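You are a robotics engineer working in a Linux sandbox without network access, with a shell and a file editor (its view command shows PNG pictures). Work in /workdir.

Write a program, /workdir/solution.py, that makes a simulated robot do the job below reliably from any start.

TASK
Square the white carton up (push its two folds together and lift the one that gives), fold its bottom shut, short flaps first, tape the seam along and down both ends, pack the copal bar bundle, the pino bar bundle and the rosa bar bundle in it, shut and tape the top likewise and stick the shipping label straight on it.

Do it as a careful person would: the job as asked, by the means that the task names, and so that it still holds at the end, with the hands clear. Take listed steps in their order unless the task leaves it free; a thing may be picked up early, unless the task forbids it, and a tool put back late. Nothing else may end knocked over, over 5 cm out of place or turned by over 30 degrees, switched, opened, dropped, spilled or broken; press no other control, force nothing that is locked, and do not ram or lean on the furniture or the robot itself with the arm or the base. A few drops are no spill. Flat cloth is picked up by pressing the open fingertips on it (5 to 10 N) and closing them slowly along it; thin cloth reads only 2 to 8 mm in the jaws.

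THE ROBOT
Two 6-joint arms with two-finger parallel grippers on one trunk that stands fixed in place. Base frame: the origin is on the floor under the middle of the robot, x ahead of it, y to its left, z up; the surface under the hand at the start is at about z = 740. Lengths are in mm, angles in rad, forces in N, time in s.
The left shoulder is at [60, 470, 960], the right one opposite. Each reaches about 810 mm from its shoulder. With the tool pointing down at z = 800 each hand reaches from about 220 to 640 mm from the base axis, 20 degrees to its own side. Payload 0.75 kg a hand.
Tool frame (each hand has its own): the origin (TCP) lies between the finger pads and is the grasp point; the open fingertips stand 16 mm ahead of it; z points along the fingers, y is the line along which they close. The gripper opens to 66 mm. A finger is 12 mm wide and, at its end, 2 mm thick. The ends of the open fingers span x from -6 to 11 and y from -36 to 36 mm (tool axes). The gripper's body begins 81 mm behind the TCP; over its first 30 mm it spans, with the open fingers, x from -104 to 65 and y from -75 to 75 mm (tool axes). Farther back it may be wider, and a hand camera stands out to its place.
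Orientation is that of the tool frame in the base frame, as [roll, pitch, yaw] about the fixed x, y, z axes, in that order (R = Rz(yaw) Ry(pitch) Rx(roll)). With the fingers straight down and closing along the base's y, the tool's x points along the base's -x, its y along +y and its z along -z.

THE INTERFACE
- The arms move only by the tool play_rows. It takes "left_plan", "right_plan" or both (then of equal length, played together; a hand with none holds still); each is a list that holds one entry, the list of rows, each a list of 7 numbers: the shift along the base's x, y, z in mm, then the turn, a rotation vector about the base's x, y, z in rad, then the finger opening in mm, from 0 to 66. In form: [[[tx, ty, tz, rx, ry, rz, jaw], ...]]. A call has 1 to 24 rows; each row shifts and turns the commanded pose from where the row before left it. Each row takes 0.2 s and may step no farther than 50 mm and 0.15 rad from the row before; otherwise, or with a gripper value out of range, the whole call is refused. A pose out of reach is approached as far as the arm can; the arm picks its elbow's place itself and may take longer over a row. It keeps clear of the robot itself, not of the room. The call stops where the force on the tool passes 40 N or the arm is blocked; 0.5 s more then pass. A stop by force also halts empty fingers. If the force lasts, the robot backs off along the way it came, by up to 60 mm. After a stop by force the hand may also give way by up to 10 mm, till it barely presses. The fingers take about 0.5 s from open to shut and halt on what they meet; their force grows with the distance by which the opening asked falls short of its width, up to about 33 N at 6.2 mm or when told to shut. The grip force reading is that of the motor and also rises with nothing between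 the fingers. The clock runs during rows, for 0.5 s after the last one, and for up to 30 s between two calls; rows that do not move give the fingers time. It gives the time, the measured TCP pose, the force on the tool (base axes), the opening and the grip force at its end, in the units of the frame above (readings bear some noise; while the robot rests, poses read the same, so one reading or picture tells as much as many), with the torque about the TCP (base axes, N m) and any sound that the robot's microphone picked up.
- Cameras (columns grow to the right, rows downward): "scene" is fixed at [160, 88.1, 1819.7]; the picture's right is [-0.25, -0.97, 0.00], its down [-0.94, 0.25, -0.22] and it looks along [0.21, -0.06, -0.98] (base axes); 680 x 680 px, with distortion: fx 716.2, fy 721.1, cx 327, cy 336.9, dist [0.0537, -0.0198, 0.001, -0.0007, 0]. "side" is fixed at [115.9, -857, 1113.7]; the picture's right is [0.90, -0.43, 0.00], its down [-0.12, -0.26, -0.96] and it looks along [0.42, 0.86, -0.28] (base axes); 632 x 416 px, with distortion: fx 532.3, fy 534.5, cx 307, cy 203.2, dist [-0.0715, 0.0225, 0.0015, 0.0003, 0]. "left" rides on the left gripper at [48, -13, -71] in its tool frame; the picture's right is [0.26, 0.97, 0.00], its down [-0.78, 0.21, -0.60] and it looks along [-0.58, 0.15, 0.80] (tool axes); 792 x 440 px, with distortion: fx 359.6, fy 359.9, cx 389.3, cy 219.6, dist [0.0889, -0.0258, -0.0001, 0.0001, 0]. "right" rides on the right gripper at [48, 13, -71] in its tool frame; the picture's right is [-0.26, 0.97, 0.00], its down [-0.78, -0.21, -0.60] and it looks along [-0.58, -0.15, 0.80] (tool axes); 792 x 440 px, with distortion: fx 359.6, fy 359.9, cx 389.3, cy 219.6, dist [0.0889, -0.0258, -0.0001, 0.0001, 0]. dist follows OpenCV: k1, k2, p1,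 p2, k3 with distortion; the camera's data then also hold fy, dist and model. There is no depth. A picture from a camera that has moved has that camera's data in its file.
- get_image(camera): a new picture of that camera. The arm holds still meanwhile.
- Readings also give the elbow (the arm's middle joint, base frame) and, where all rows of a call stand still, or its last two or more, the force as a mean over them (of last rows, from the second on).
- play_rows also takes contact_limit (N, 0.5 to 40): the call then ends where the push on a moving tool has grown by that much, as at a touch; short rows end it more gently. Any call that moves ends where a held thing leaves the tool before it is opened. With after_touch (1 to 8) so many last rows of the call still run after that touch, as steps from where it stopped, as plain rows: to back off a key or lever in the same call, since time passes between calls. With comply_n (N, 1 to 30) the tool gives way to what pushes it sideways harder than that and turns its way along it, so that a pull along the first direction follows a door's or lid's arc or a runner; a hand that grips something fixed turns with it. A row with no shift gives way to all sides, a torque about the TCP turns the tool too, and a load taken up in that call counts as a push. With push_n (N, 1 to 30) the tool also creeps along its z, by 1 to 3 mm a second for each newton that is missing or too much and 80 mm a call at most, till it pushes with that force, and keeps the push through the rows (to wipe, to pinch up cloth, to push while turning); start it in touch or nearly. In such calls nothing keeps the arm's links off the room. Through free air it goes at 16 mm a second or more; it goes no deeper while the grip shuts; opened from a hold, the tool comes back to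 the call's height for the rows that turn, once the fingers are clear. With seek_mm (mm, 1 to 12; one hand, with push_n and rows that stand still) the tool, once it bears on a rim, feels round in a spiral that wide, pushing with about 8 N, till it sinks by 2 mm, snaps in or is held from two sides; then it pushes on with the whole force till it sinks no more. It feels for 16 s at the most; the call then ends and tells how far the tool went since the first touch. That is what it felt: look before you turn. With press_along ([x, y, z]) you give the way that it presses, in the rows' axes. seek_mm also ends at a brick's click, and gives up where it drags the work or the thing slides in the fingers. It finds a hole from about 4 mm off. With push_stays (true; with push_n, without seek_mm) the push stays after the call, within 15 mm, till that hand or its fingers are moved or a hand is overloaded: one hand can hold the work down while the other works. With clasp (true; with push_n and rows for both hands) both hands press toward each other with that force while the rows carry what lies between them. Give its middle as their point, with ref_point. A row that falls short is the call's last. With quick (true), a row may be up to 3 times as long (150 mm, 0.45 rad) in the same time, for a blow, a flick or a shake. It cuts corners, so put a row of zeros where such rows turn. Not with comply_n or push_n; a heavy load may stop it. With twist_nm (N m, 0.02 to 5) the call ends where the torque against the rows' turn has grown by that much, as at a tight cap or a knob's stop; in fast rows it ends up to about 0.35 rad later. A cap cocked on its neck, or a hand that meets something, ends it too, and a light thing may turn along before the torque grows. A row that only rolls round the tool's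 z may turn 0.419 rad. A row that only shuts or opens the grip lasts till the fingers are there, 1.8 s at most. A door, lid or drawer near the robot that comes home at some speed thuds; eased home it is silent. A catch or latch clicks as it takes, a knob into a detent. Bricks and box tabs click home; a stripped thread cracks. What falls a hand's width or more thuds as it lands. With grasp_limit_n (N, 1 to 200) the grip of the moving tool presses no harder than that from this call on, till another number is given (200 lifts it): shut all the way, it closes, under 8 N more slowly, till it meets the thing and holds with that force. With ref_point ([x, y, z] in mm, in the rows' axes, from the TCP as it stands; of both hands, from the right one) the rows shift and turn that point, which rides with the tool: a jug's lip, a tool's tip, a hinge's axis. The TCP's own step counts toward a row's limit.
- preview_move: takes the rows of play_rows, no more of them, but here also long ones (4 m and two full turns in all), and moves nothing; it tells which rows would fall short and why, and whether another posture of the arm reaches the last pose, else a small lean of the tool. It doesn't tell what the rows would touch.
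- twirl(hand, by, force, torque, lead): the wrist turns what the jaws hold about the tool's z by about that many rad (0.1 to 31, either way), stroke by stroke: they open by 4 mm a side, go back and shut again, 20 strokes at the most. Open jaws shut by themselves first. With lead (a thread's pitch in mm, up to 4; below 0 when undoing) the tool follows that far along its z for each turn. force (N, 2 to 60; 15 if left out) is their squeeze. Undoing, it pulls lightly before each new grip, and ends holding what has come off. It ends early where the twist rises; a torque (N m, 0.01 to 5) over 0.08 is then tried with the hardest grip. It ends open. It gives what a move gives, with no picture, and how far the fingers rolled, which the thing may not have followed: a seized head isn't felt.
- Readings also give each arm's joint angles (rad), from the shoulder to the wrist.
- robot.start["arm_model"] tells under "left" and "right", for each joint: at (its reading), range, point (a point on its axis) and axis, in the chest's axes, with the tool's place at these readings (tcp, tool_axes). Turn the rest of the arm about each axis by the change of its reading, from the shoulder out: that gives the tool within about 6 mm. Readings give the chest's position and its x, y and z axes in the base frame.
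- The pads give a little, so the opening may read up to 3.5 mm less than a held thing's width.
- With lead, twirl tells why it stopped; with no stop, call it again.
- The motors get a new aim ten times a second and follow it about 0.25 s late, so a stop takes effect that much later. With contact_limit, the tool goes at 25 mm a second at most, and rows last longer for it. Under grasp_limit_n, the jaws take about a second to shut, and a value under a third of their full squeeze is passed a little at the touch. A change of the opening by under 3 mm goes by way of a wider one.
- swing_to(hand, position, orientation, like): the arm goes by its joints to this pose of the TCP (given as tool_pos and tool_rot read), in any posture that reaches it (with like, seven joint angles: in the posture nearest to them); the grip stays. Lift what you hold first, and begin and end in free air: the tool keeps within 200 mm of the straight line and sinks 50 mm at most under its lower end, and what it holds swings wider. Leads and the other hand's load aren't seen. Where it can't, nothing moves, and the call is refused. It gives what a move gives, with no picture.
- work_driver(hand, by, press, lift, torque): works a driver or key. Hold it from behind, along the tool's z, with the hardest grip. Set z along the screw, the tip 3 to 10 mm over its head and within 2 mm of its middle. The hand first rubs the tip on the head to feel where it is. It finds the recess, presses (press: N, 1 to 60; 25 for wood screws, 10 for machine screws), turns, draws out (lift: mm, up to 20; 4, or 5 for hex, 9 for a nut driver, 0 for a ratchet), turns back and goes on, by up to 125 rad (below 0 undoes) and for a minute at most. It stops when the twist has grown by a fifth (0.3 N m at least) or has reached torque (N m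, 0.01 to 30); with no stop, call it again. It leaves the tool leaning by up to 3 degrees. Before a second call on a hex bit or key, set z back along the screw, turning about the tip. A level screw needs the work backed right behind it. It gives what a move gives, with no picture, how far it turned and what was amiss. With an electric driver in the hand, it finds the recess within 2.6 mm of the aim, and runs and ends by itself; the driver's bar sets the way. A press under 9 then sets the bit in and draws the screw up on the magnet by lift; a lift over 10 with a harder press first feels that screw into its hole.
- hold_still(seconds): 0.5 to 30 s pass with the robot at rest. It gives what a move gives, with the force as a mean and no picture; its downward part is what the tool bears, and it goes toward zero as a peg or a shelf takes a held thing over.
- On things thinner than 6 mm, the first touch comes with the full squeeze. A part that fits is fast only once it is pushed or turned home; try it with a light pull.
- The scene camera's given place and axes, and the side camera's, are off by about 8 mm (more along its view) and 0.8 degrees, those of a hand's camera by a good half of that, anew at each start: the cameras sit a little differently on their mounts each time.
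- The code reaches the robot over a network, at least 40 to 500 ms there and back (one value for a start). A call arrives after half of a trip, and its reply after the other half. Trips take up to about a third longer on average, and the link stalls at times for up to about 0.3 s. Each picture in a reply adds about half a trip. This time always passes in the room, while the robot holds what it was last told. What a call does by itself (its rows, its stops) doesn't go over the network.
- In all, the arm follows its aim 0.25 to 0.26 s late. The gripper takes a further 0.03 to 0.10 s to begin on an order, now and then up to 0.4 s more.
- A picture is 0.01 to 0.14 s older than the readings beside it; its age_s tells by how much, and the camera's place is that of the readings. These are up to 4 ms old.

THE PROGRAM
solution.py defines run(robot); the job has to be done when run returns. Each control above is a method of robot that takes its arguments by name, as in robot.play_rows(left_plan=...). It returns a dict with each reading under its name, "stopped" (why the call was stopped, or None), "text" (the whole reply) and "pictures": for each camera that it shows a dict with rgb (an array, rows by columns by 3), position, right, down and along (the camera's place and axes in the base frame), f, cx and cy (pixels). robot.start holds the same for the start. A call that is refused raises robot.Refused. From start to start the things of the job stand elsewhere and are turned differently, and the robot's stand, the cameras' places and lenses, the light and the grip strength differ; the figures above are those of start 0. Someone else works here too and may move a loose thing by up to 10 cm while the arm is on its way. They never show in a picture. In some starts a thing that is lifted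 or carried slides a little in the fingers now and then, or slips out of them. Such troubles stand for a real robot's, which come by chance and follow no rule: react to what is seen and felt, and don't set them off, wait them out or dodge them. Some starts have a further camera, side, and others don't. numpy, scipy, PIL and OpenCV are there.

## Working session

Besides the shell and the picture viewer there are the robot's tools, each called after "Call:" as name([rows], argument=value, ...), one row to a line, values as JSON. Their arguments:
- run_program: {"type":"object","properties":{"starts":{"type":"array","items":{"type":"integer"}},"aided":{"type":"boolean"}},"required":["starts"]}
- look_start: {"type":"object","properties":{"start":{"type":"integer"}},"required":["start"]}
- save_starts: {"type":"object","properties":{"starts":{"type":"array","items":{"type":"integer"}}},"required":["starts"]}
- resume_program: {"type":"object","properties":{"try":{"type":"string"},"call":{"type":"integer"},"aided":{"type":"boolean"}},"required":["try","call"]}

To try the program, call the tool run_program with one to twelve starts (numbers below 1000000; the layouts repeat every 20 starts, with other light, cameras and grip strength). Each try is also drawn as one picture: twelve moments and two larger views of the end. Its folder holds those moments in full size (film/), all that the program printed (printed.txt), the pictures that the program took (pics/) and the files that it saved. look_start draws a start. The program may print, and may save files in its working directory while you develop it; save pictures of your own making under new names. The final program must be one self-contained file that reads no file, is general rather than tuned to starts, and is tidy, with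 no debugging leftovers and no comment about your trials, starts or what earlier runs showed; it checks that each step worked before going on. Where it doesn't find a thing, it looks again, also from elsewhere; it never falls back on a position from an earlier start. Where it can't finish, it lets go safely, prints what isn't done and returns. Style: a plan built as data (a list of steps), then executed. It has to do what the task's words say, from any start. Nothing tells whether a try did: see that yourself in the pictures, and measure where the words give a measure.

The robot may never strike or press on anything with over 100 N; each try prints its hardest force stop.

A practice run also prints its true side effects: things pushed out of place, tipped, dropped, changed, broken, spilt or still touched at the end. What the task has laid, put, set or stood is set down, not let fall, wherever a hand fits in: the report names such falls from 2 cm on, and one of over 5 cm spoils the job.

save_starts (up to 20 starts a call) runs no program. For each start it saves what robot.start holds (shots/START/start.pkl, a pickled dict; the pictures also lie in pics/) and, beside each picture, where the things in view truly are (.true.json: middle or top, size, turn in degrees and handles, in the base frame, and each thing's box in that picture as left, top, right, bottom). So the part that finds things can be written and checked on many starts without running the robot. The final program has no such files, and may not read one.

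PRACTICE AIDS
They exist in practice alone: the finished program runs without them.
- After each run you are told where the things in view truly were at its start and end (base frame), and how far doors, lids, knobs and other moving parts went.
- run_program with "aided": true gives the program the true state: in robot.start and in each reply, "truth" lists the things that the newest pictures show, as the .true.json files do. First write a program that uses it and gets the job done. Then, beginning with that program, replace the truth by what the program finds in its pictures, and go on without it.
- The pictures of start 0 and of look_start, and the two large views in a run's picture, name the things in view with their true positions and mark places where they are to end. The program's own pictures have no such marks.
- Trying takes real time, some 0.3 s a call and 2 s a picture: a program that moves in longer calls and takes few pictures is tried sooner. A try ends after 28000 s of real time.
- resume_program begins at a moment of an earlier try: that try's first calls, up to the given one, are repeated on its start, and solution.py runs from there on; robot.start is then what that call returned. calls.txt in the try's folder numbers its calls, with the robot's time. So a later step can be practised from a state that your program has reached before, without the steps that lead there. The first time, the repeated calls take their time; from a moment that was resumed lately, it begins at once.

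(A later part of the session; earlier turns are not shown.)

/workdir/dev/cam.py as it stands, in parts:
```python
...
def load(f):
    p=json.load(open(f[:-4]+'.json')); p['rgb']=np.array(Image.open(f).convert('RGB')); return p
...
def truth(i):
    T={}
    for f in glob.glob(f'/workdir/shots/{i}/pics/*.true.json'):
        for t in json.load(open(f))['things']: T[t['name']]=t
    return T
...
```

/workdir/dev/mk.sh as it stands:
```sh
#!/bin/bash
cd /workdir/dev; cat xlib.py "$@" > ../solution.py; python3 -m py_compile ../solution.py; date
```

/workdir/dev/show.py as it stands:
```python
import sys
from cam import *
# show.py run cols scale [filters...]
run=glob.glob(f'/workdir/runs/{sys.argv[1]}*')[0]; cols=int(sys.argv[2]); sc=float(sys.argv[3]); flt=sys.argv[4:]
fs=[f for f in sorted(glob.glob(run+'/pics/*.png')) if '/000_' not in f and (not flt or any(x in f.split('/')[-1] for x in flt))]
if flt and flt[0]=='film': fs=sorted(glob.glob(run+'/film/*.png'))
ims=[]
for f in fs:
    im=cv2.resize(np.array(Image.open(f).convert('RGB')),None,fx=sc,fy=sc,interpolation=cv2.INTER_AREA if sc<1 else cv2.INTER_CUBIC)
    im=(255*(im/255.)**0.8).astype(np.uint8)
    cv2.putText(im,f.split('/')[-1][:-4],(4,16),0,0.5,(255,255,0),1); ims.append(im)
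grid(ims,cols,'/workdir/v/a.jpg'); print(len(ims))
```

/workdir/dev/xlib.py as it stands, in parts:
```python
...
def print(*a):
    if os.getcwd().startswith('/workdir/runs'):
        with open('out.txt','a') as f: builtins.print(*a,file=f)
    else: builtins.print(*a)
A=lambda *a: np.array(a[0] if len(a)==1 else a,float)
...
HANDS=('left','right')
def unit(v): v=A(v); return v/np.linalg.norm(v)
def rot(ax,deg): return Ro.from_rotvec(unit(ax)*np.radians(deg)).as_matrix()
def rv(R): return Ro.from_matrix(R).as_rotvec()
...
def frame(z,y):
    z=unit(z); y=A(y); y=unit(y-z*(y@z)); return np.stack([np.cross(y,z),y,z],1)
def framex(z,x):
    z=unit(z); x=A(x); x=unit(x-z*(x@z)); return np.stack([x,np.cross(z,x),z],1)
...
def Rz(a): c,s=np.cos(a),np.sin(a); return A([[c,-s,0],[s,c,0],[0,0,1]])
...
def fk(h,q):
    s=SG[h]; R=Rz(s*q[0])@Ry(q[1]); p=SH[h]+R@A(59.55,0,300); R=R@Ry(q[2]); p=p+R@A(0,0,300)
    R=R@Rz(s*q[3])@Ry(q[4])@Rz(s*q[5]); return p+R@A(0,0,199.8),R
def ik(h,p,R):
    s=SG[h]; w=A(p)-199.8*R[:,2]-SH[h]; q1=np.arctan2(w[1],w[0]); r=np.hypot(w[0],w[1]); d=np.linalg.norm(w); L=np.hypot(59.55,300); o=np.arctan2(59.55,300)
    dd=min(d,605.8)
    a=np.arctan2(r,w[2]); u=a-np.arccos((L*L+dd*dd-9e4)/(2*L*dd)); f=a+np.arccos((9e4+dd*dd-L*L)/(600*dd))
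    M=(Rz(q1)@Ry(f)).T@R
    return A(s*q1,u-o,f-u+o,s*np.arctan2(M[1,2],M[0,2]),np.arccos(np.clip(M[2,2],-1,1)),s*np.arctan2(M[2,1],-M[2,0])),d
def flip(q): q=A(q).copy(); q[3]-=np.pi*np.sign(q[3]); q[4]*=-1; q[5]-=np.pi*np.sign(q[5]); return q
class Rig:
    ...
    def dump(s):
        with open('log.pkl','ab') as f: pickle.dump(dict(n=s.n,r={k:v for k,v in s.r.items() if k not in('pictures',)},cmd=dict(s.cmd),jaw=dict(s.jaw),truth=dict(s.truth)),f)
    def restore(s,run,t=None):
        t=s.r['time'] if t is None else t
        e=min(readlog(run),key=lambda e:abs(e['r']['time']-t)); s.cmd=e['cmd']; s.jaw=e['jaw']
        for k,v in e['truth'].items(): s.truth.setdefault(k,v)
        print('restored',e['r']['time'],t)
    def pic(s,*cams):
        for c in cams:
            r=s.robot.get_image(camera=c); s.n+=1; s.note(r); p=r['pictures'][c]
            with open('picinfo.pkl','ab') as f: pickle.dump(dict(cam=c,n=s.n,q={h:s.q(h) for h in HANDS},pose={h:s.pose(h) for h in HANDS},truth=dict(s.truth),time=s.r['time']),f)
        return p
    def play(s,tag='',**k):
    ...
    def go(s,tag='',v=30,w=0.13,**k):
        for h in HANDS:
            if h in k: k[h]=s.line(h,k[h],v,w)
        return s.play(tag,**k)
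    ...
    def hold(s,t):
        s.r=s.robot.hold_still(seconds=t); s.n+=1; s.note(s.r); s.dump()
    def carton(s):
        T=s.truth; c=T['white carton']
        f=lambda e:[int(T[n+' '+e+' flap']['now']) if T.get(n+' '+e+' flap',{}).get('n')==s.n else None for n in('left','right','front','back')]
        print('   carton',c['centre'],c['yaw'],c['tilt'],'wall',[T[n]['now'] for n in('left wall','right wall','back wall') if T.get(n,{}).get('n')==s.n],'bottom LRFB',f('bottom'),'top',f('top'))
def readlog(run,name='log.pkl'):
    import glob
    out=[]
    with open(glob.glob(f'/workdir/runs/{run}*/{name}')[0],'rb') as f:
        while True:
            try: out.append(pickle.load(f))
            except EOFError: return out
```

Call:
resume_program(try="016_start2", call=9, aided=true)

```text
start 2: the program ran to its end; ended at 46 s after 15 calls; force stops 2, the hardest at 51 N; side effects: none; picture: runs/017_start2/film.png
truly, at the start (base frame, mm): white carton middle [399.0, -104.0, 742.0], turned -87.0 degrees; copal bar bundle middle [290.0, 90.0, 753.0], turned -89.0 degrees; white carton inside top [357.0, -106.0, 808.0], turned -87.0 degrees; pino bar bundle middle [289.0, 142.0, 753.0], turned -90.0 degrees; rosa bar bundle middle [345.0, 267.0, 753.0], turned 101.0 degrees; shipping label middle [472.0, 112.0, 815.0], turned -87.0 degrees; white carton left bottom flap middle [319.0, -68.0, 748.0], turned to 0.0 degrees (shut 90.0, open 0.0); white carton front bottom flap middle [317.0, -108.0, 742.0], turned to 0.0 degrees (shut 90.0, open 0.0); white carton left wall middle [397.0, -64.0, 748.0], turned to 2.0 degrees (shut 90.0, open 0.0); white carton back bottom flap middle [323.0, -238.0, 750.0], turned to 0.0 degrees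 (shut 90.0, open 0.0); white carton left top flap middle [474.0, -61.0, 748.0], turned to 0.0 degrees (shut 90.0, open 0.0); white carton back wall middle [405.0, -234.0, 750.0], turned to 178.0 degrees (shut 90.0, open 0.0); white carton front top flap middle [480.0, -101.0, 742.0], turned to 0.0 degrees (shut 90.0, open 0.0); white carton right bottom flap middle [329.0, -278.0, 744.0], turned to -0.0 degrees (shut 90.0, open 0.0); white carton right wall middle [406.0, -274.0, 744.0], turned to 2.0 degrees (shut 90.0, open 0.0); white carton back top flap middle [486.0, -230.0, 750.0], turned to 0.0 degrees (shut 90.0, open 0.0)
truly, at the end (base frame, mm): white carton middle [397.0, -100.0, 742.0], turned -92.0 degrees; copal bar bundle middle [290.0, 90.0, 753.0], turned -89.0 degrees; pino bar bundle middle [289.0, 142.0, 753.0], turned -90.0 degrees; rosa bar bundle middle [345.0, 267.0, 753.0], turned 101.0 degrees; shipping label middle [473.0, 115.0, 815.0], turned -88.0 degrees; white carton right wall middle [394.0, -209.0, 809.0], turned to 88.3 degrees (shut 90.0, open 0.0); white carton right top flap middle [471.0, -211.0, 808.0], turned to 0.0 degrees (shut 90.0, open 0.0); white carton right bottom flap middle [316.0, -206.0, 808.0], turned to 0.0 degrees (shut 90.0, open 0.0); white carton left wall middle [401.0, 5.0, 809.0], turned to 88.3 degrees (shut 90.0, open 0.0); white carton left bottom flap middle [324.0, 8.0, 809.0], turned to 0.0 degrees (shut 90.0, open 0.0); label feeder middle [511.0, 116.0, 777.0], turned -88.0 degrees; white carton left top flap middle [478.0, 2.0, 809.0], turned to 1.3 degrees (shut 90.0, open 0.0); white carton back wall middle [397.0, -104.0, 875.0], turned to 91.7 degrees (shut 90.0, open 0.0); red tape gun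 middle [466.0, -481.0, 769.0], turned -2.0 degrees; white carton back top flap middle [479.0, -106.0, 876.0], turned to -1.3 degrees (shut 90.0, open 0.0); white carton back bottom flap middle [316.0, -101.0, 875.0], turned to 0.0 degrees (shut 90.0, open 0.0)
truly, parts that move: white carton left bottom flap turns from 90 (shut) to 0 (open) degrees: 0 at the start, 0 to 0 on the way, 0 at the end; white carton front bottom flap turns from 90 (shut) to 0 (open) degrees: 0 at the start, 0 to 2.7 on the way, 1.3 at the end; white carton left wall turns from 90 (shut) to 0 (open) degrees: 2 at the start, 2 to 135 on the way, 88.3 at the end; white carton back bottom flap turns from 90 (shut) to 0 (open) degrees: 0 at the start, 0 to 0 on the way, 0 at the end; white carton left top flap turns from 90 (shut) to 0 (open) degrees: 0 at the start, 0 to 1.3 on the way, 1.3 at the end; white carton back wall turns from 90 (shut) to 0 (open) degrees: 178 at the start, 45 to 178 on the way, 91.7 at the end; white carton front top flap turns from 90 (shut) to 0 (open) degrees: 0 at the start, 0 to 0.2 on the way, 0.2 at the end; white carton right bottom flap turns from 90 (shut) to 0 (open) degrees: -0 at the start, -0 to -0 on the way, 0 at the end
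```

```bash
cd /workdir; cat runs/017*/out.txt; cd dev; python3 show.py 017 3 0.8
```

```text
restored 20.7 20.7
22.6/40 a85 | r [ 398 -230  877] e[ 8 -9 10] r[ 1 -1  0] F[ -4 -15  17] w0.0 
   carton [405.0, -96.0, 745.0] -89.0 2 wall [83.6, 83.6, 96.4] bottom LRFB [0, 0, 0, 0] top [0, 0, None, 0]
24.9/45 off | l [389 140 908] e[ 4 -7 -6] r[0 0 0] F[ 4 -3 -1] w0.0 
   carton [403.0, -94.0, 742.0] -88.0 0 wall [84.2, 84.2, 95.8] bottom LRFB [0, 0, None, 0] top [0, 0, None, 0]
26.9/51 arc100 | r [ 395 -184  877] e[ 4  4 13] r[ 1 -1  0] F[-1  0 12] w0.0 
   carton [403.0, -94.0, 742.0] -88.0 0 wall [101.4, 101.4, 78.6] bottom LRFB [0, 0, None, 0] top [0, 0, None, 0]
28.7/56 arc115 | r [ 392 -151  866] e[ 2  4 12] r[ 1 -1  0] F[-2  1  9] w0.0 
   carton [403.0, -95.0, 742.0] -89.0 0 wall [117.7, 117.7, 62.3] bottom LRFB [0, 0, 0, 0] top [None, 0, 0, 0]
30.5/61 arc130 | r [ 400 -137  848] e[ 10 -10  12] r[ 0 -1 -1] F[ -8 -25  19] w0.0 
   carton [404.0, -112.0, 747.0] -90.0 2 wall [135.0, 135.0, 45.0] bottom LRFB [0, 0, 1, 0] top [None, 0, 0, -5]
31.8/65 arc145 | r [ 405 -136  848] e[ 16 -32  37] r[ 1 -1 -1] F[ 0 -3  6] w0.0 {'stopped': 'stopped in row 3 (right hand): the force on the tool passed its limit at 44 N (the readings are from after the stop); the commanded pose is now the measured one'}
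   carton [407.0, -108.0, 747.0] -88.0 3 wall [135.0, 135.0, 45.0] bottom LRFB [0, 0, 1, 0] top [None, 0, 0, -3]
33.8/72 arc130 | r [ 391 -132  850] e[ 2 -5 -7] r[-1  0 -1] F[ 3 -2  2] w0.0 
   carton [399.0, -106.0, 748.0] -92.0 3 wall [135.0, 135.0, 45.0] bottom LRFB [0, 0, 2, 0] top [None, 0, 0, -1]
36.0/77 arc115 | r [ 389 -155  867] e[-1  1 -8] r[-1  1  0] F[2 1 0] w0.0 
   carton [397.0, -100.0, 742.0] -92.0 0 wall [117.8, 117.8, 62.2] bottom LRFB [0, 0, 1, 0] top [None, 0, 0, -1]
37.9/83 arc100 | r [ 391 -188  879] e[-1  0 -7] r[0 1 0] F[ 3  1 -3] w0.0 
   carton [397.0, -100.0, 742.0] -92.0 0 wall [102.6, 102.6, 77.4] bottom LRFB [0, 0, None, 0] top [1, 0, None, -1]
39.9/86 arc85 | r [ 391 -220  881] e[-2  1 -6] r[0 1 0] F[ 4  2 -2] w0.0 
   carton [397.0, -100.0, 742.0] -92.0 0 wall [88.4, 88.4, 91.6] bottom LRFB [0, 0, None, 0] top [1, 0, None, -1]
41.9/88 arc70 | r [ 392 -254  875] e[-2  1 -5] r[0 1 0] F[ 4  0 -1] w0.0 
   carton [397.0, -100.0, 742.0] -92.0 0 wall [88.3, 88.3, 91.7] bottom LRFB [0, 0, None, 0] top [1, 0, None, -1]
44.9/91 off | r [ 395 -313  869] e[-1  2  0] r[0 0 0] F[ 2  0 -1] w0.0 
   carton [397.0, -100.0, 742.0] -92.0 0 wall [88.3, 88.3, 91.7] bottom LRFB [0, 0, None, None] top [1, 0, None, -1]
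3
```

View /workdir/v/a.jpg

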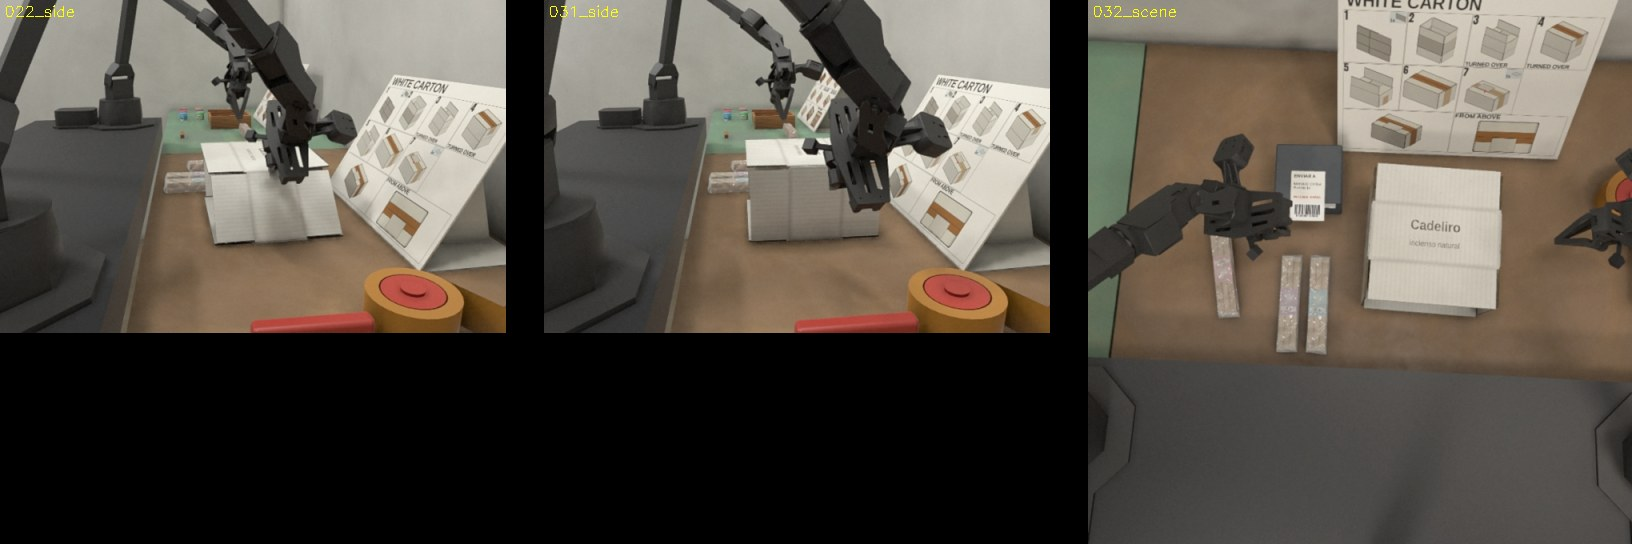

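```bash
cd /workdir/dev; tail -4 ../runs/017*/calls.txt
cat > e13.py <<'E'
def run(robot):
    g=Rig(robot); g.restore('017')
    c=g.truth['white carton']; a=np.radians(c['yaw']); u=A(np.cos(a),np.sin(a),0); v=np.cross(Z,u); o=A(c['centre']); o[2]=740
    t=np.radians(35); RL=framex(u*np.cos(t)-Z*np.sin(t),-Z); t=np.radians(15); RR=framex(-u*np.cos(t)-Z*np.sin(t),-Z)
    L=lambda x,z:(o+u*x+Z*z-16*RL[:,2],RL,0)
    def Rr(x,z,a=0):
        R=rot(u,-a)@RR; return (o+u*x+Z*z-16*R[:,2],R,56)
    g.go('near',left=[L(-135,170),L(-125,62)],right=[Rr(170,140),Rr(130,62)])
    g.go('clasp',left=[L(-104,66)+(5,)],right=[Rr(102,66)+(5,)]); g.carton()
    g.go('lift',left=[L(-104,160)],right=[Rr(102,162)],v=20); g.carton()
    g.go('roll',right=[Rr(102,162,a) for a in (30,60,90)]); g.carton(); g.pic('side')
    g.go('down',left=[L(-104,108)],right=[Rr(102,104,90)],v=12); g.carton()
    g.go('off',left=[L(-135,108),L(-200,260)],right=[Rr(150,106,90),Rr(170,260,90)]); g.pic('scene'); g.carton()
    c=g.truth['left wall']; d=g.truth['right wall']; o=(A(c['centre'])+A(d['centre']))/2; o[2]=740; u=unit((A(d['centre'])-A(c['centre']))*[1,1,0]); v=np.cross(Z,u); print(o,u,c,d)
    def F(s,h,t):
        t=np.radians(t); R=frame(u*np.sin(t)-Z*np.cos(t),-u); return (o+u*(109-s)+Z*(157+h-7)-16*R[:,2],R,0)
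    g.go('pre',right=[F(-30,110,25),F(-14,54,25)]); g.carton()
    g.go('f22',right=[F(8,44,25)],v=6); g.carton()
    g.go('f45',right=[F(26,26,20)],v=6); g.carton()
    g.go('f90',right=[F(36,4,0)],v=6); g.carton()
    g.go('rel',right=[F(30,60,0),1],v=12); g.carton()
    g.go('f135',right=[F(36,4,0),F(38,-34,0),1],v=8); g.carton(); g.pic('right','side')
    g.go('rel',right=[F(36,60,0),1],v=12); g.carton()
E
./mk.sh e13.py; python3 dry.py 017 | grep -E "REACH|pre|roll|near"
```

```text
21 41.9 s play_rows
22 44.9 s play_rows
23 45.2 s get_image
24 45.6 s get_image
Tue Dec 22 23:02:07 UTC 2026
49.2/0 near | l [402  38 811] e[0 0 0] r[0 0 0] F[0 0 0] w[ 0.7  0.7  1.7  1.5  0.7 -2.2] | r [ 392 -245  806] e[0 0 0] r[0 0 0] F[ 2  0 -1] w[ 0.1  0.7  2.1  1.6  1.3 -2.8] 
56.9/0 roll | r [ 397 -218  902] e[0 0 0] r[0 0 0] F[ 2  0 -1] w[ 0.2  0.7  1.9  1.5  1.6 -1. ] 
65.8/0 pre | r [ 394 -218  959] e[0 0 0] r[0 0 0] F[ 2  0 -1] w[ 0.8  0.4  1.3 -0.3  1.7  0.8] 
```

Call:
resume_program(try="017_start2", call=24, aided=true)

```text
start 2: the program ran to its end; ended at 81 s after 17 calls; force stops 1, the hardest at 44 N; side effects: none; picture: runs/018_start2/film.png
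truly, at the start (base frame, mm): white carton middle [399.0, -104.0, 742.0], turned -87.0 degrees; copal bar bundle middle [290.0, 90.0, 753.0], turned -89.0 degrees; white carton inside top [357.0, -106.0, 808.0], turned -87.0 degrees; pino bar bundle middle [289.0, 142.0, 753.0], turned -90.0 degrees; rosa bar bundle middle [345.0, 267.0, 753.0], turned 101.0 degrees; shipping label middle [472.0, 112.0, 815.0], turned -87.0 degrees; white carton left bottom flap middle [319.0, -68.0, 748.0], turned to 0.0 degrees (shut 90.0, open 0.0); white carton front bottom flap middle [317.0, -108.0, 742.0], turned to 0.0 degrees (shut 90.0, open 0.0); white carton left wall middle [397.0, -64.0, 748.0], turned to 2.0 degrees (shut 90.0, open 0.0); white carton back bottom flap middle [323.0, -238.0, 750.0], turned to 0.0 degrees (shut 90.0, open 0.0); white carton left top flap middle [474.0, -61.0, 748.0], turned to 0.0 degrees (shut 90.0, open 0.0); white carton back wall middle [405.0, -234.0, 750.0], turned to 178.0 degrees (shut 90.0, open 0.0); white carton front top flap middle [480.0, -101.0, 742.0], turned to 0.0 degrees (shut 90.0, open 0.0); white carton right bottom flap middle [329.0, -278.0, 744.0], turned to -0.0 degrees (shut 90.0, open 0.0); white carton right wall middle [406.0, -274.0, 744.0], turned to 2.0 degrees (shut 90.0, open 0.0); white carton back top flap middle [486.0, -230.0, 750.0], turned to 0.0 degrees (shut 90.0, open 0.0)
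truly, at the end (base frame, mm): white carton middle [393.0, -81.0, 742.0], turned -97.0 degrees; copal bar bundle middle [290.0, 90.0, 753.0], turned -89.0 degrees; pino bar bundle middle [289.0, 142.0, 753.0], turned -90.0 degrees; rosa bar bundle middle [345.0, 267.0, 753.0], turned 101.0 degrees; shipping label middle [473.0, 115.0, 815.0], turned -88.0 degrees; white carton back wall middle [392.0, -85.0, 875.0], turned to 91.7 degrees (shut 90.0, open 0.0); white carton back bottom flap middle [312.0, -74.0, 875.0], turned to 0.0 degrees (shut 90.0, open 0.0); white carton back top flap middle [473.0, -95.0, 876.0], turned to -1.1 degrees (shut 90.0, open 0.0); white carton right wall middle [379.0, -189.0, 809.0], turned to 88.3 degrees (shut 90.0, open 0.0); white carton right bottom flap middle [302.0, -179.0, 808.0], turned to 0.0 degrees (shut 90.0, open 0.0); white carton right top flap middle [456.0, -199.0, 808.0], turned to 0.0 degrees (shut 90.0, open 0.0); white carton left wall middle [406.0, 23.0, 809.0], turned to 88.3 degrees (shut 90.0, open 0.0); white carton left bottom flap middle [329.0, 33.0, 809.0], turned to 0.0 degrees (shut 90.0, open 0.0); white carton left top flap middle [483.0, 13.0, 809.0], turned to 1.3 degrees (shut 90.0, open 0.0); white carton front bottom flap middle [312.0, -71.0, 742.0], turned to 1.1 degrees (shut 90.0, open 0.0); white carton front top flap middle [473.0, -91.0, 742.0], turned to 0.4 degrees (shut 90.0, open 0.0)
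truly, parts that move: white carton left bottom flap turns from 90 (shut) to 0 (open) degrees: 0 at the start, 0 to 0 on the way, 0 at the end; white carton front bottom flap turns from 90 (shut) to 0 (open) degrees: 0 at the start, 0 to 2.7 on the way, 1.1 at the end; white carton left wall turns from 90 (shut) to 0 (open) degrees: 2 at the start, 2 to 135 on the way, 88.3 at the end; white carton back bottom flap turns from 90 (shut) to 0 (open) degrees: 0 at the start, 0 to 0 on the way, 0 at the end; white carton left top flap turns from 90 (shut) to 0 (open) degrees: 0 at the start, 0 to 1.3 on the way, 1.3 at the end; white carton back wall turns from 90 (shut) to 0 (open) degrees: 178 at the start, 45 to 178 on the way, 91.7 at the end; white carton front top flap turns from 90 (shut) to 0 (open) degrees: 0 at the start, 0 to 0.4 on the way, 0.4 at the end; white carton right bottom flap turns from 90 (shut) to 0 (open) degrees: -0 at the start, -0 to -0 on the way, 0 at the end
```

```bash
cd /workdir; cat runs/018*/out.txt; cd dev; python3 show.py 018 2 0.9
```

```text
restored 44.9 45.6
49.9/48 near | l [401  43 813] e[-1  5  2] r[ 0  1 -1] F[-2  3  2] w0.0 | r [ 389 -242  808] e[-3  3  2] r[0 0 1] F[-3 -1  3] w56.4 
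51.7/49 clasp | l [403  24 817] e[2 7 2] r[ 0  1 -1] F[-3 10  4] w0.0 | r [ 388 -221  808] e[-5 -4 -2] r[0 1 1] F[-4 -8  2] w56.7 
   carton [400.0, -99.0, 742.0] -92.0 0 wall [88.7, 88.7, 91.3] bottom LRFB [0, 0, 1, 0] top [1, 0, None, -1]
53.5/52 lift | l [402  24 882] e[  1   7 -27] r[2 3 0] F[ 0  5 -3] w0.0 | r [ 392 -217  900] e[-1  0 -6] r[0 1 1] F[ 3 -3 -2] w56.4 
   carton [383.0, -107.0, 821.0] -93.0 15 wall [91.5, 91.5, 88.5] bottom LRFB [0, 0, 1, 0] top [1, 0, None, -1]
57.4/55 roll | r [ 397 -219  906] e[ 0 -2  4] r[ 0  0 -1] F[-2 -7  2] w56.4 
   carton [392.0, -93.0, 751.0] -98.0 5 wall [84.1, 84.1, 95.9] bottom LRFB [0, 0, 1, 0] top [1, 0, None, -1]
59.6/58 down | l [412  14 890] e[10 -3 33] r[-3 -1  0] F[ 1  4 16] w0.0 | r [ 398 -221  852] e[ 0 -4  8] r[ 1  0 -1] F[-4 -8  6] w55.4 
   carton [395.0, -83.0, 742.0] -98.0 0 wall [81.6, 81.6, 98.4] bottom LRFB [0, 0, None, 0] top [1, 0, 0, -1]
62.0/61 off | l [403 112 995] e[ -1  -1 -15] r[ 1  3 -1] F[ 0  0 -2] w0.0 | r [ 394 -284  991] e[-1  2 -9] r[ 0  2 -1] F[ 1  0 -2] w56.4 
   carton [393.0, -81.0, 742.0] -97.0 0 wall [88.3, 88.3, 91.7] bottom LRFB [0, 0, None, 0] top [1, 0, None, -1]
[393. -83. 740.] [-0.1 -1.   0. ] {'name': 'white carton left wall', 'centre': [406.0, 23.0, 809.0], 'moves': 'turns', 'axis': [-0.99, 0.12, 0.0], 'pivot': [406.0, 20.0, 874.0], 'now': 88.3, 'shut_open': [90.0, 0.0], 'n': 8} {'name': 'white carton right wall', 'centre': [380.0, -189.0, 809.0], 'moves': 'turns', 'axis': [-0.99, 0.12, 0.0], 'pivot': [381.0, -185.0, 743.0], 'now': 88.3, 'shut_open': [90.0, 0.0], 'n': 8}
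66.8/64 pre | r [ 380 -197  966] e[1 2 7] r[1 0 1] F[0 0 1] w0.0 
   carton [393.0, -81.0, 742.0] -97.0 0 wall [88.3, 88.3, 91.7] bottom LRFB [0, 0, None, 0] top [1, 0, 0, -1]
68.6/66 f22 | r [ 381 -176  951] e[0 0 2] r[0 0 1] F[-3 -3 -1] w0.0 
   carton [393.0, -81.0, 742.0] -97.0 0 wall [88.3, 88.3, 91.7] bottom LRFB [0, 0, None, 0] top [1, 0, 0, -1]
70.4/67 f45 | r [ 383 -158  937] e[0 2 6] r[0 0 1] F[1 0 1] w0.0 
   carton [393.0, -81.0, 742.0] -97.0 0 wall [88.3, 88.3, 91.7] bottom LRFB [0, 0, 1, 0] top [1, 0, 0, -1]
72.0/68 f90 | r [ 382 -155  899] e[ -3   1 -11] r[-2  1  1] F[4 3 0] w0.0 
   carton [393.0, -81.0, 742.0] -97.0 0 wall [88.3, 88.3, 91.7] bottom LRFB [0, 0, 1, 0] top [1, 0, 0, -1]
74.0/70 rel | r [ 381 -159  951] e[ -3   2 -15] r[-2  1  1] F[ 0  0 -2] w0.0 
   carton [393.0, -81.0, 742.0] -97.0 0 wall [88.3, 88.3, 91.7] bottom LRFB [0, 0, 1, 0] top [1, 0, 0, -1]
77.6/73 f135 | r [ 384 -147  893] e[ 0  7 21] r[ 2 -2  1] F[-2  2 19] w0.0 
   carton [393.0, -81.0, 742.0] -97.0 0 wall [91.6, 91.6, 88.4] bottom LRFB [0, 0, 1, 0] top [1, 0, 0, -1]
81.1/77 rel | r [ 381 -155  952] e[ -3   1 -14] r[-2  1  1] F[ 0  0 -1] w0.0 
   carton [393.0, -81.0, 742.0] -97.0 0 wall [88.3, 88.3, 91.7] bottom LRFB [0, 0, 1, 0] top [1, 0, 0, -1]
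5
```

View /workdir/v/a.jpg

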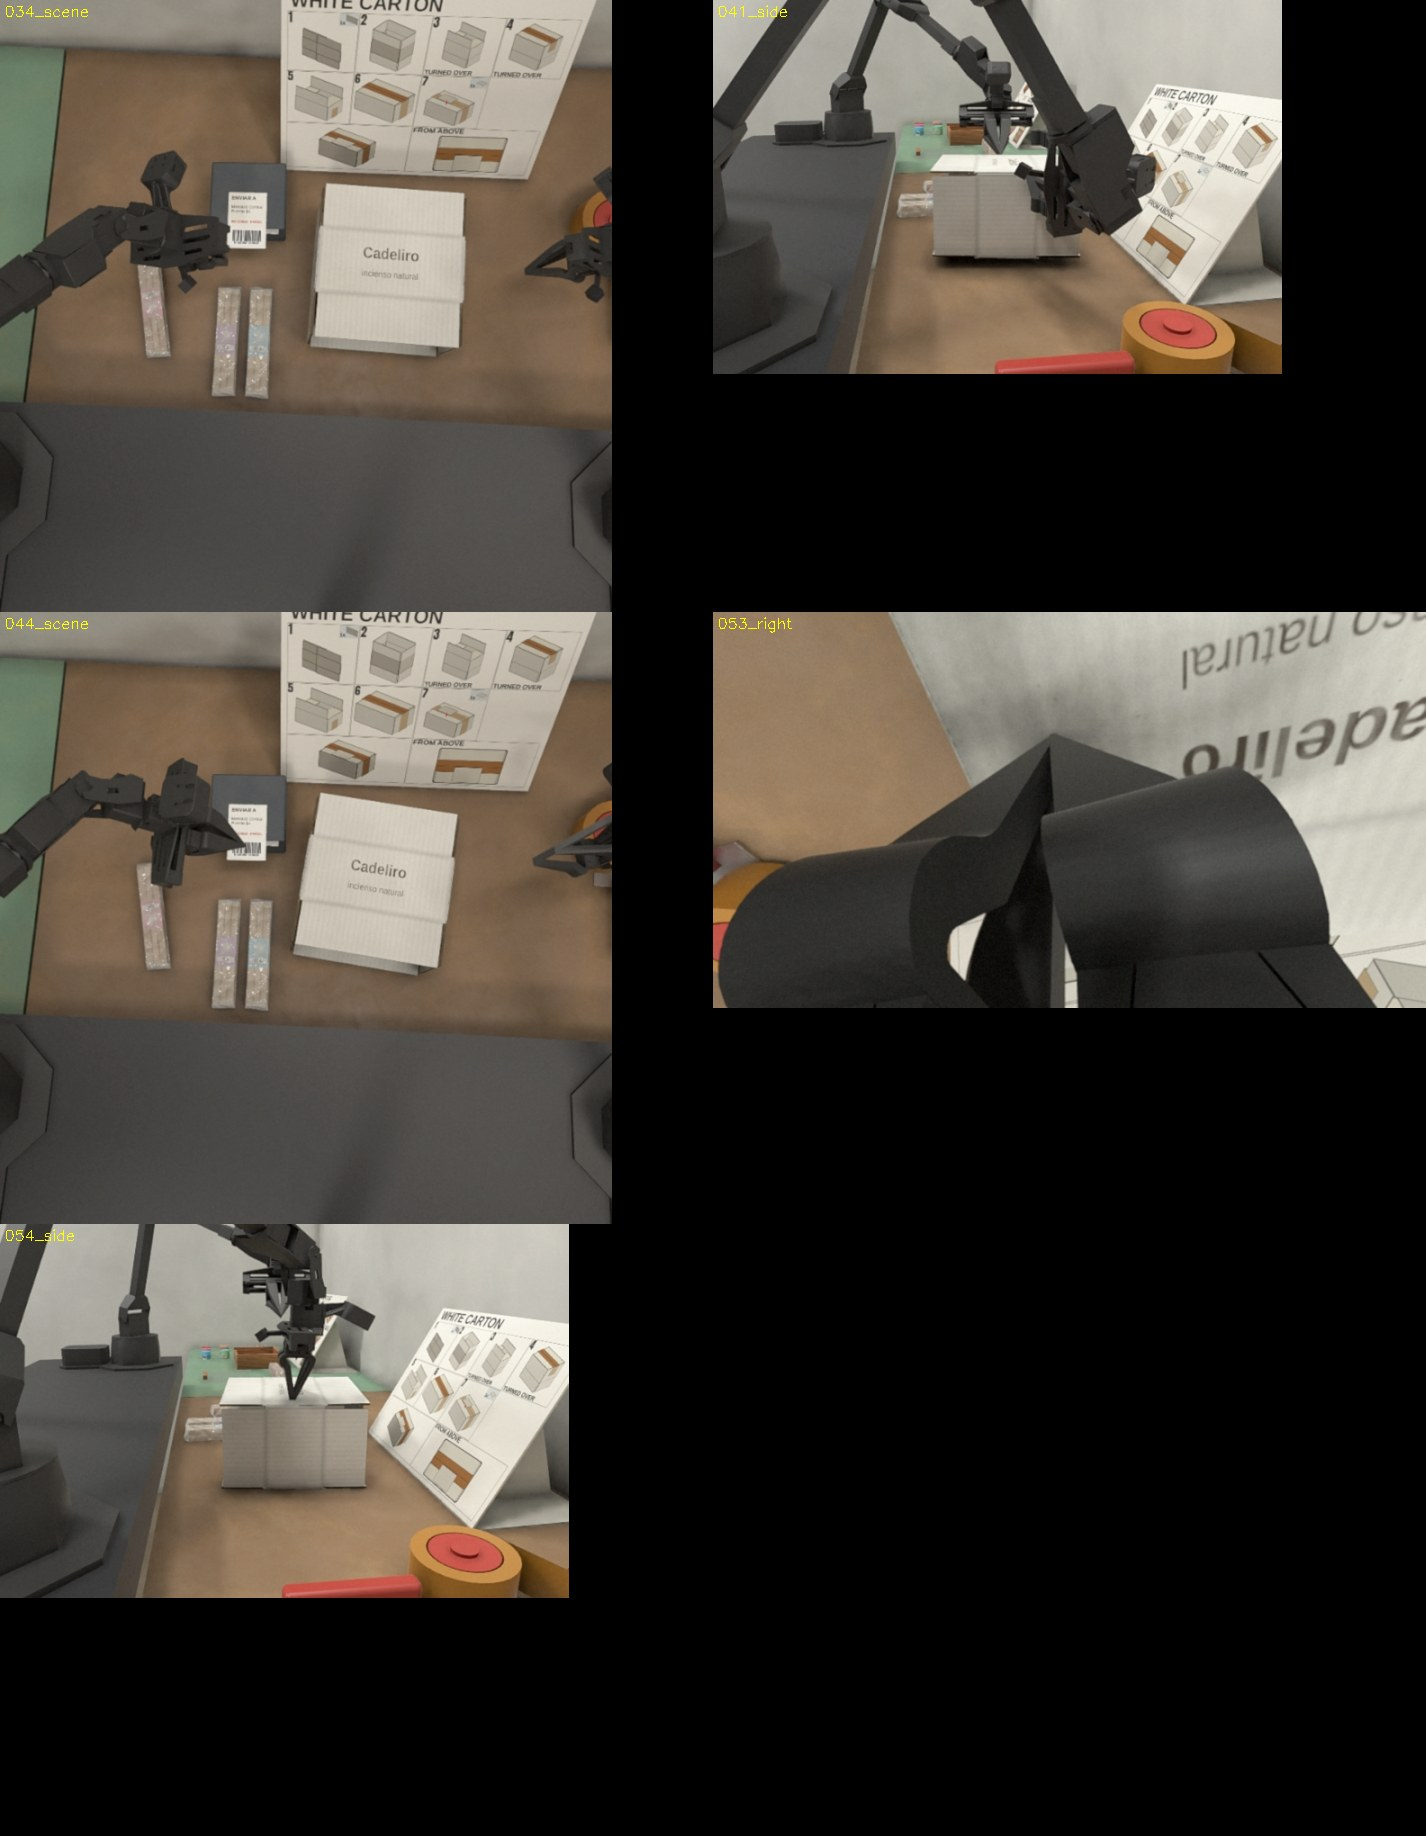

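```bash
cd /workdir/dev; cat > t3.py <<'E'
from xlib import *
import sys
np.set_printoptions(precision=2)
for run in sys.argv[1:]:
  for h in HANDS:
    prev=None
    for e in readlog(run):
        q=A(e['r'][h+'_joint angles'])[[0,1,3,4,5,6]]; c=ik(h,*e['cmd'][h])[0]
        if np.abs(flip(c)-q).sum()<np.abs(c-q).sum(): c=flip(c)
        F=A(e['r'][h+'_wrist_force'])
        if prev is not None and np.abs(c-prev).max()>0.02 and np.linalg.norm(F)<6.5 and not e['r']['stopped']:
            print(run,h[0],'q',c,'d',((c-prev)*100).round().astype(int),'e',((q-c)*1000).round().astype(int))
        prev=c
E
python3 t3.py 018 017 013 005 011| cut -c1-150
```

```text
018 l q [ 0.7   0.52  1.63  1.27  0.74 -1.81] d [  0 -20  -2 -24   4  32] e [-14  53  -8 -24  24  14]
018 l q [ 0.5   0.22  1.75  1.09  0.97 -1.66] d [-19 -41   9 -32  26  33] e [-2 38 -9 -5 25  9]
018 r q [ 0.18  0.4   2.18  1.61  1.24 -2.56] d [  0 -31   6  -9  -2  27] e [ -1  22  -8 -10   8   3]
018 r q [-0.03  0.39  1.97  1.39  1.75 -0.81] d [-18 -44   9 -11  14  33] e [ 4 21 16 12 -5 -7]
018 r q [ 0.82  0.48  1.3  -0.25  1.73  0.95] d [  85    8  -68 -164   -2  176] e [  2  -8 -12  -2   8 -23]
018 r q [ 0.85  0.55  1.21 -0.24  1.75  0.97] d [ 3  7 -9  1  2  2] e [  3  -7   2  -1  -1 -21]
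018 r q [ 0.85  0.56  1.23 -0.19  1.65  0.99] d [  0   1   2   5 -10   1] e [  3  -3 -15  -2  16 -19]
018 r q [0.77 0.39 1.53 0.   1.22 0.89] d [ -8 -17  31  19 -43  -9] e [10 31 -7 -7  9 -7]
018 r q [0.76 0.33 1.44 0.   1.37 0.88] d [-1 -7 -9  0 16 -1] e [11 34  0 -5  2 -6]
018 r q [0.77 0.34 1.42 0.   1.38 0.89] d [  0 -11 -16   0  27   0] e [ 8 29  3 -3  3 -9]
017 l q [0.6  0.24 1.87 0.64 0.78 0.26] d [-22 -55  34 -14  28   0] e [  5  29 -20  14  -7  -6]
017 r q [ 0.56  0.42  1.9   1.06  0.73 -0.29] d [ 4 -3  1 -4  1  7] e [-10  12   5   1  -4  -8]
017 r q [ 0.49  0.35  1.95  1.02  0.79 -0.29] d [-6 -7  5 -4  5  0] e [ 3 22 -3  1 -4 -2]
017 r q [ 0.41  0.29  1.99  0.99  0.84 -0.32] d [-8 -6  5 -3  5 -3] e [ 1 17 -3 -1  0 -3]
017 r q [ 0.33  0.26  2.04  0.98  0.89 -0.39] d [-9 -3  4 -2  5 -6] e [ 5 16  1  1 -3 -2]
017 r q [ 0.24  0.25  2.08  0.97  0.93 -0.47] d [-9  0  4 -1  4 -8] e [ 3 12  3  5 -1 -7]
017 r q [ 0.06  0.27  2.11  0.92  1.   -0.61] d [-17   1   4  -5   7 -13] e [ 4 -1  2  8  2 -5]
013 r q [ 0.48  0.28  2.33  0.    0.53 -1.14] d [-1 -7 -2  0  9 -1] e [-20   6   0  35  45 -50]
013 r q [ 0.48  0.25  2.31  0.    0.58 -1.15] d [-1 -3 -2  0  5 -1] e [-16   2  -3  35  52 -43]
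013 r q [ 0.47  0.23  2.28  0.    0.63 -1.16] d [-1 -2 -3  0  5 -1] e [-15   7   0  33  47 -39]
013 r q [ 0.45  0.23  2.24  0.    0.68 -1.17] d [-1  0 -4  0  4 -1] e [-19   7  -7  31  47 -40]
013 r q [ 0.35  0.2   2.28  0.    0.66 -1.28] d [-10  -3   4   0  -2 -10] e [-11  13 -23  30  61 -31]
013 r q [ 0.09  0.63  1.7   0.65  0.89 -1.95] d [ 0 -4  3 -1  1  1] e [ -8  35 -21 -13  43  11]
013 r q [ 0.09  0.59  1.74  0.64  0.9  -1.94] d [ 0 -4  4  0  0  0] e [ -7  32 -22 -13  43  14]
013 r q [ 0.09  0.54  1.79  0.65  0.89 -1.95] d [ 0 -4  5  0  0  0] e [ -7  32 -22 -15  49  17]
013 r q [ 0.1   0.49  1.86  0.66  0.88 -1.96] d [ 0 -5  8  1 -2 -1] e [ -6  28 -17 -16  48  18]
013 r q [-0.    0.49  1.86  0.63  0.92 -2.03] d [-10   0   0  -2   4  -7] e [ -1  26 -18 -13  45  23]
005 r q [ 0.72 -0.26  2.46 -1.5   0.57 -1.25] d [  0   5   4 -13  -1  16] e [   0  -65  -58  201   26 -228]
005 r q [ 0.72 -0.23  2.48 -1.57  0.56 -1.17] d [ 0  3  2 -7  0  8] e [   0  -72  -52  207   15 -235]
005 r q [ 0.72 -0.2   2.49 -1.64  0.57 -1.08] d [ 0  3  2 -7  0  8] e [   0  -77  -49  212    6 -241]
005 r q [ 0.72 -0.17  2.51 -1.71  0.57 -1.  ] d [ 0  3  2 -7  0  8] e [   2  -81  -47  216   -3 -245]
005 r q [ 0.77 -0.14  2.48 -1.67  0.61 -1.01] d [ 5  3 -3  4  4 -1] e [   1  -81  -27  189   -6 -226]
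005 r q [ 0.84 -0.09  2.42 -1.6   0.66 -1.03] d [ 7  5 -6  6  5 -2] e [  -4  -76  -23  157   -1 -197]
005 r q [ 0.92 -0.02  2.34 -1.53  0.71 -1.05] d [ 8  7 -8  7  6 -2] e [  -3  -70  -24  135    6 -172]
005 r q [ 0.98  0.04  2.25 -1.47  0.76 -1.07] d [ 6  7 -9  6  5 -2] e [  -5  -63  -22  114    7 -151]
005 r q [ 1.   -0.02  2.17 -1.32  0.81 -1.28] d [  2  -6  -9  16   4 -21] e [  -4  -13  -32   98   24 -129]
005 r q [ 0.42 -0.1   2.69 -3.13  0.59  0.77] d [ -58   -8   52 -182  -21  205] e [  24 -110  -33   72 -171  -71]
011 r q [ 0.54  0.45  2.12  0.    0.57 -1.1 ] d [-5  0 -1  0  1 -5] e [-34 -24   8  10  47 -55]
011 r q [ 0.54  0.39  2.12  0.    0.62 -1.1 ] d [ 0 -5  0  0  6  0] e [-35   3   4  10  51 -55]
011 r q [ 0.54  0.35  2.12  0.    0.67 -1.1 ] d [ 0 -4  0  0  5  0] e [-38  -2   7  10  53 -57]
011 r q [ 0.55  0.31  2.11  0.    0.72 -1.09] d [ 1 -4 -1  0  5  1] e [-42   2   2  10  53 -59]
011 r q [ 0.55  0.38  2.12  0.    0.64 -1.09] d [ 0  7  1  0 -8  0] e [-42 -33  -6  10  59 -59]
011 r q [ 0.54  0.44  2.12  0.    0.58 -1.1 ] d [-1  6  0  0 -6 -1] e [-37 -37  -6  10  60 -54]
011 r q [ 0.48  0.42  2.16  0.    0.56 -1.16] d [-6 -2  4  0 -2 -6] e [-35 -20  -9  10  63 -54]
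```

```bash
cd /workdir/dev; cat cam.py; ls ../runs/018*/pics; python3 - <<'E'
from xlib import *
L=readlog('018','picinfo.pkl')
for e in L[1:3]:
    print(e['cam'],[(k,v.get('box')) for k,v in e['truth'].items() if v['n']==e['n']])
print(readlog('018')[3]['r']['text'])
E
cat ../runs/018*/pics/053_right.json
```

```text
import numpy as np, cv2, json, pickle, glob
from PIL import Image
def project(p, P):
    P=np.asarray(P,float)
    d=P-np.asarray(p['position'])
    z=d@np.asarray(p['along']); x=d@np.asarray(p['right'])/z; y=d@np.asarray(p['down'])/z
    k1,k2,p1,p2,k3=p.get('dist',[0]*5)
    r2=x*x+y*y; r2=np.minimum(r2,2.5); s=1+k1*r2+k2*r2*r2+k3*r2**3
    xd=x*s+2*p1*x*y+p2*(r2+2*x*x); yd=y*s+p1*(r2+2*y*y)+2*p2*x*y
    uv=np.stack([p['cx']+p['f']*xd,p['cy']+p.get('fy',p['f'])*yd],-1)
    uv[z<1]=-1e4
    return uv
def ray(p,uv):
    uv=np.asarray(uv,float).reshape(-1,1,2)
    K=np.array([[p['f'],0,p['cx']],[0,p.get('fy',p['f']),p['cy']],[0,0,1]])
    n=cv2.undistortPoints(uv,K,np.asarray(p.get('dist',[0]*5),float)).reshape(-1,2)
    return n[:,:1]*np.asarray(p['right'])+n[:,1:]*np.asarray(p['down'])+np.asarray(p['along'])
def hit(p,uv,z):
    d=ray(p,uv); o=np.asarray(p['position'])
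    return o+d*((z-o[2])/d[:,2:])
def ortho(p,z=740,x=(120,800),y=(-700,500),s=1):
    xs=np.arange(x[1],x[0],-s); ys=np.arange(y[1],y[0],-s)
    P=np.stack(np.broadcast_arrays(xs[:,None],ys[None,:],z),-1)
    uv=project(p,P).astype(np.float32)
    return cv2.remap(p['rgb'],uv[...,0],uv[...,1],cv2.INTER_CUBIC)
def load(f):
    p=json.load(open(f[:-4]+'.json')); p['rgb']=np.array(Image.open(f).convert('RGB')); return p
def start(i): return pickle.load(open(f'/workdir/shots/{i}/start.pkl','rb'))
def truth(i):
    T={}
    for f in glob.glob(f'/workdir/shots/{i}/pics/*.true.json'):
        for t in json.load(open(f))['things']: T[t['name']]=t
    return T
def grid(ims,cols,out,q=88):
    h=max(i.shape[0] for i in ims); w=max(i.shape[1] for i in ims)
    rows=(len(ims)+cols-1)//cols
    W=np.zeros((rows*h,cols*w,3),np.uint8)
    for k,i in enumerate(ims):
        if i.ndim==2: i=np.stack([i]*3,-1)
        W[(k//cols)*h:(k//cols)*h+i.shape[0],(k%cols)*w:(k%cols)*w+i.shape[1]]=i
    Image.fromarray(W).save(out,quality=q)
034_scene.json
034_scene.png
041_side.json
041_side.png
044_scene.json
044_scene.png
053_right.json
053_right.png
054_side.json
054_side.png
scene [('white carton', None), ('copal bar bundle', None), ('pino bar bundle', None), ('rosa bar bundle', None), ('shipping label', None), ('right wall', None), ('right top flap', None), ('right bottom flap', None), ('left wall', None), ('left bottom flap', None), ('label feeder', None), ('left top flap', None), ('back wall', None), ('red tape gun', None), ('back top flap', None), ('back bottom flap', None)]
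right [('white carton', None), ('copal bar bundle', None), ('pino bar bundle', None), ('rosa bar bundle', None), ('shipping label', None), ('right wall', None), ('right top flap', None), ('right bottom flap', None), ('left wall', None), ('left bottom flap', None), ('left top flap', None), ('back wall', None), ('back top flap', None), ('back bottom flap', None), ('front bottom flap', None), ('front top flap', None)]
time: 57.4
left_tool_pos: [403.6, 23.5, 888.2]
left_tool_rot: [-3.077, 0.93, 1.578]
left_wrist_force: [0.2, 6.3, -2.8]
left_ft_torque: [0.05, -0.03, 0.07]
left_gripper_width: 0.0
left_grip_force: 17.3
left_joint angles: [0.679, 0.569, 0.0, 1.618, 1.244, 0.77, -1.794]
left_elbow: [225.1, 337.1, 1181.2]
right_tool_pos: [396.9, -219.2, 906.0]
right_tool_rot: [1.571, 0.007, -2.936]
right_wrist_force: [-2.5, -7.1, 2.0]
right_ft_torque: [-0.23, -0.05, -0.07]
right_gripper_width: 56.4
right_grip_force: 0.0
right_joint angles: [0.145, 0.646, 0.0, 1.958, 1.518, 1.602, -1.042]
right_elbow: [286.0, -437.2, 1164.1]
right joints allow a turn about the tool's z of: [4.014, -1.92]
chest position: [-0.0, -0.0, 959.9]
chest axes: [[1.0, 0.0, 0.0], [0.0, 1.0, 0.0], [0.0, 0.0, 1.0]]
stops so far: 2, the hardest at 51 N
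{"position": [337.1, -131.8, 963.7], "right": [0.3535, 0.9347, 0.0374], "down": [0.7348, -0.3021, 0.6072], "along": [0.5788, -0.1871, -0.7937], "f": 359.6, "cx": 389.3, "cy": 219.6, "fy": 359.9, "dist": [0.0889, -0.0258, -0.0001, 0.0001, 0], "model": "radial", "age_s": 0.038}
```

```bash
cd /workdir/dev; python3 - <<'E'
s=open('xlib.py').read()
s=s.replace("jaw=dict(s.jaw),truth=dict(s.truth)),f)\n    def restore","jaw=dict(s.jaw),truth=dict(s.truth),path=getattr(s,'path',None)),f)\n    def restore")
s=s.replace("            plan={}\n","            plan={}; s.path={h:(p+[p[-1]]*(n-len(p)))[i:i+24] for h,p in paths.items()}\n")
open('xlib.py','w').write(s)
E
cat > e14.py <<'E'
def jline(g,h,q1):
    q0=ik(h,*g.cmd[h])[0]
    for n in range(3,60):
        P=[fk(h,q0+(q1-q0)*t) for t in np.arange(0,n+1)/n]
        if all(np.linalg.norm(a[0]-b[0])<45 and np.linalg.norm(rv(a[1]@b[1].T))<0.145 for a,b in zip(P,P[1:])): break
    return [(p,R,66) for p,R in P[1:]]
def run(robot):
    g=Rig(robot); g.quiet=True; rs=np.random.RandomState(5)
    c=A(g.truth['white carton']['centre'])
    def sample(h,look):
        s=-SG[h]
        while True:
            p=A(rs.uniform(280,420),s*rs.uniform(90,330)-50,rs.uniform(900,1050))
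            t=rs.uniform(0,55 if look else 90); a=np.radians(rs.uniform(-70,70) if t>25 else rs.uniform(-180,180))
            z=np.sin(np.radians(t))*A(np.sin(a),-s*np.cos(a),0)-Z*np.cos(np.radians(t))
            R=frame(z,np.cross(z,-X))@Rz(rs.uniform(-1.8,1.8)); q,d=ik(h,p,R)
            if d>585 or q[1]>1.1 or q[2]>2.7 or not 0.35<q[4]<2.05 or abs(q[3])>2.2 or abs(q[5])>2.9: continue
            if (p-200*R[:,2])[0]<230 and (p-200*R[:,2])[2]<960: continue
            if np.linalg.norm(rv(R@g.cmd[h][1].T))>1.5: continue
            e=R.T@unit(c+[100,0,30]-p-R@[48,0,-71])
            if look and e@unit([-0.42,0.11*s,0.9])<0.9: continue
            return q
    for i in range(24):
        look=i<16; Q={h:sample(h,look) for h in HANDS}
        g.play('go',**{h:jline(g,h,Q[h]) for h in HANDS})
        if look: g.pic('left','right')
        if i in (3,8) or i>=18: g.pic('scene','side')
        if i%2==0:
            g.play('wig',**{h:jline(g,h,Q[h]+rs.choice([-1,1],6)*[0.05,0.07,0.07,0.1,0.1,0.1]) for h in HANDS})
        if i%6==0: g.hold(1)
E
./mk.sh e14.py; python3 dry.py 2 | grep -E "REACH"; python3 - <<'E'
import pickle,os
os.chdir('/tmp/dry')
L=[]
with open('log.pkl','rb') as f:
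    while True:
        try:L.append(pickle.load(f))
        except EOFError:break
for e in L[-40:]: print(round(e['r']['time']),[(e['cmd'][h][0].round(),e['cmd'][h][1][:,2].round(1)) for h in ('left','right')]) if e['n']%9==0 else None
E
```

```text
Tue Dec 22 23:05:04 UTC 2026
10 [(array([400.,  67., 972.]), array([ 0. , -0.7, -0.7])), (array([ 409., -369.,  961.]), array([-0.3,  0.7, -0.7]))]
15 [(array([362., 225., 990.]), array([-0.2, -0.8, -0.6])), (array([ 398., -278.,  995.]), array([ 0.4,  0.7, -0.7]))]
38 [(array([344., 241., 962.]), array([-0.4, -0.7, -0.6])), (array([ 388., -365., 1034.]), array([ 0.3,  0.3, -0.9]))]
48 [(array([400., 167., 952.]), array([-0.4, -0.4, -0.8])), (array([ 384., -264.,  958.]), array([-0.2,  0.6, -0.8]))]
69 [(array([350., 235., 955.]), array([-0.2,  0.1, -1. ])), (array([ 359., -377.,  953.]), array([ 0.2,  0.9, -0.3]))]
```

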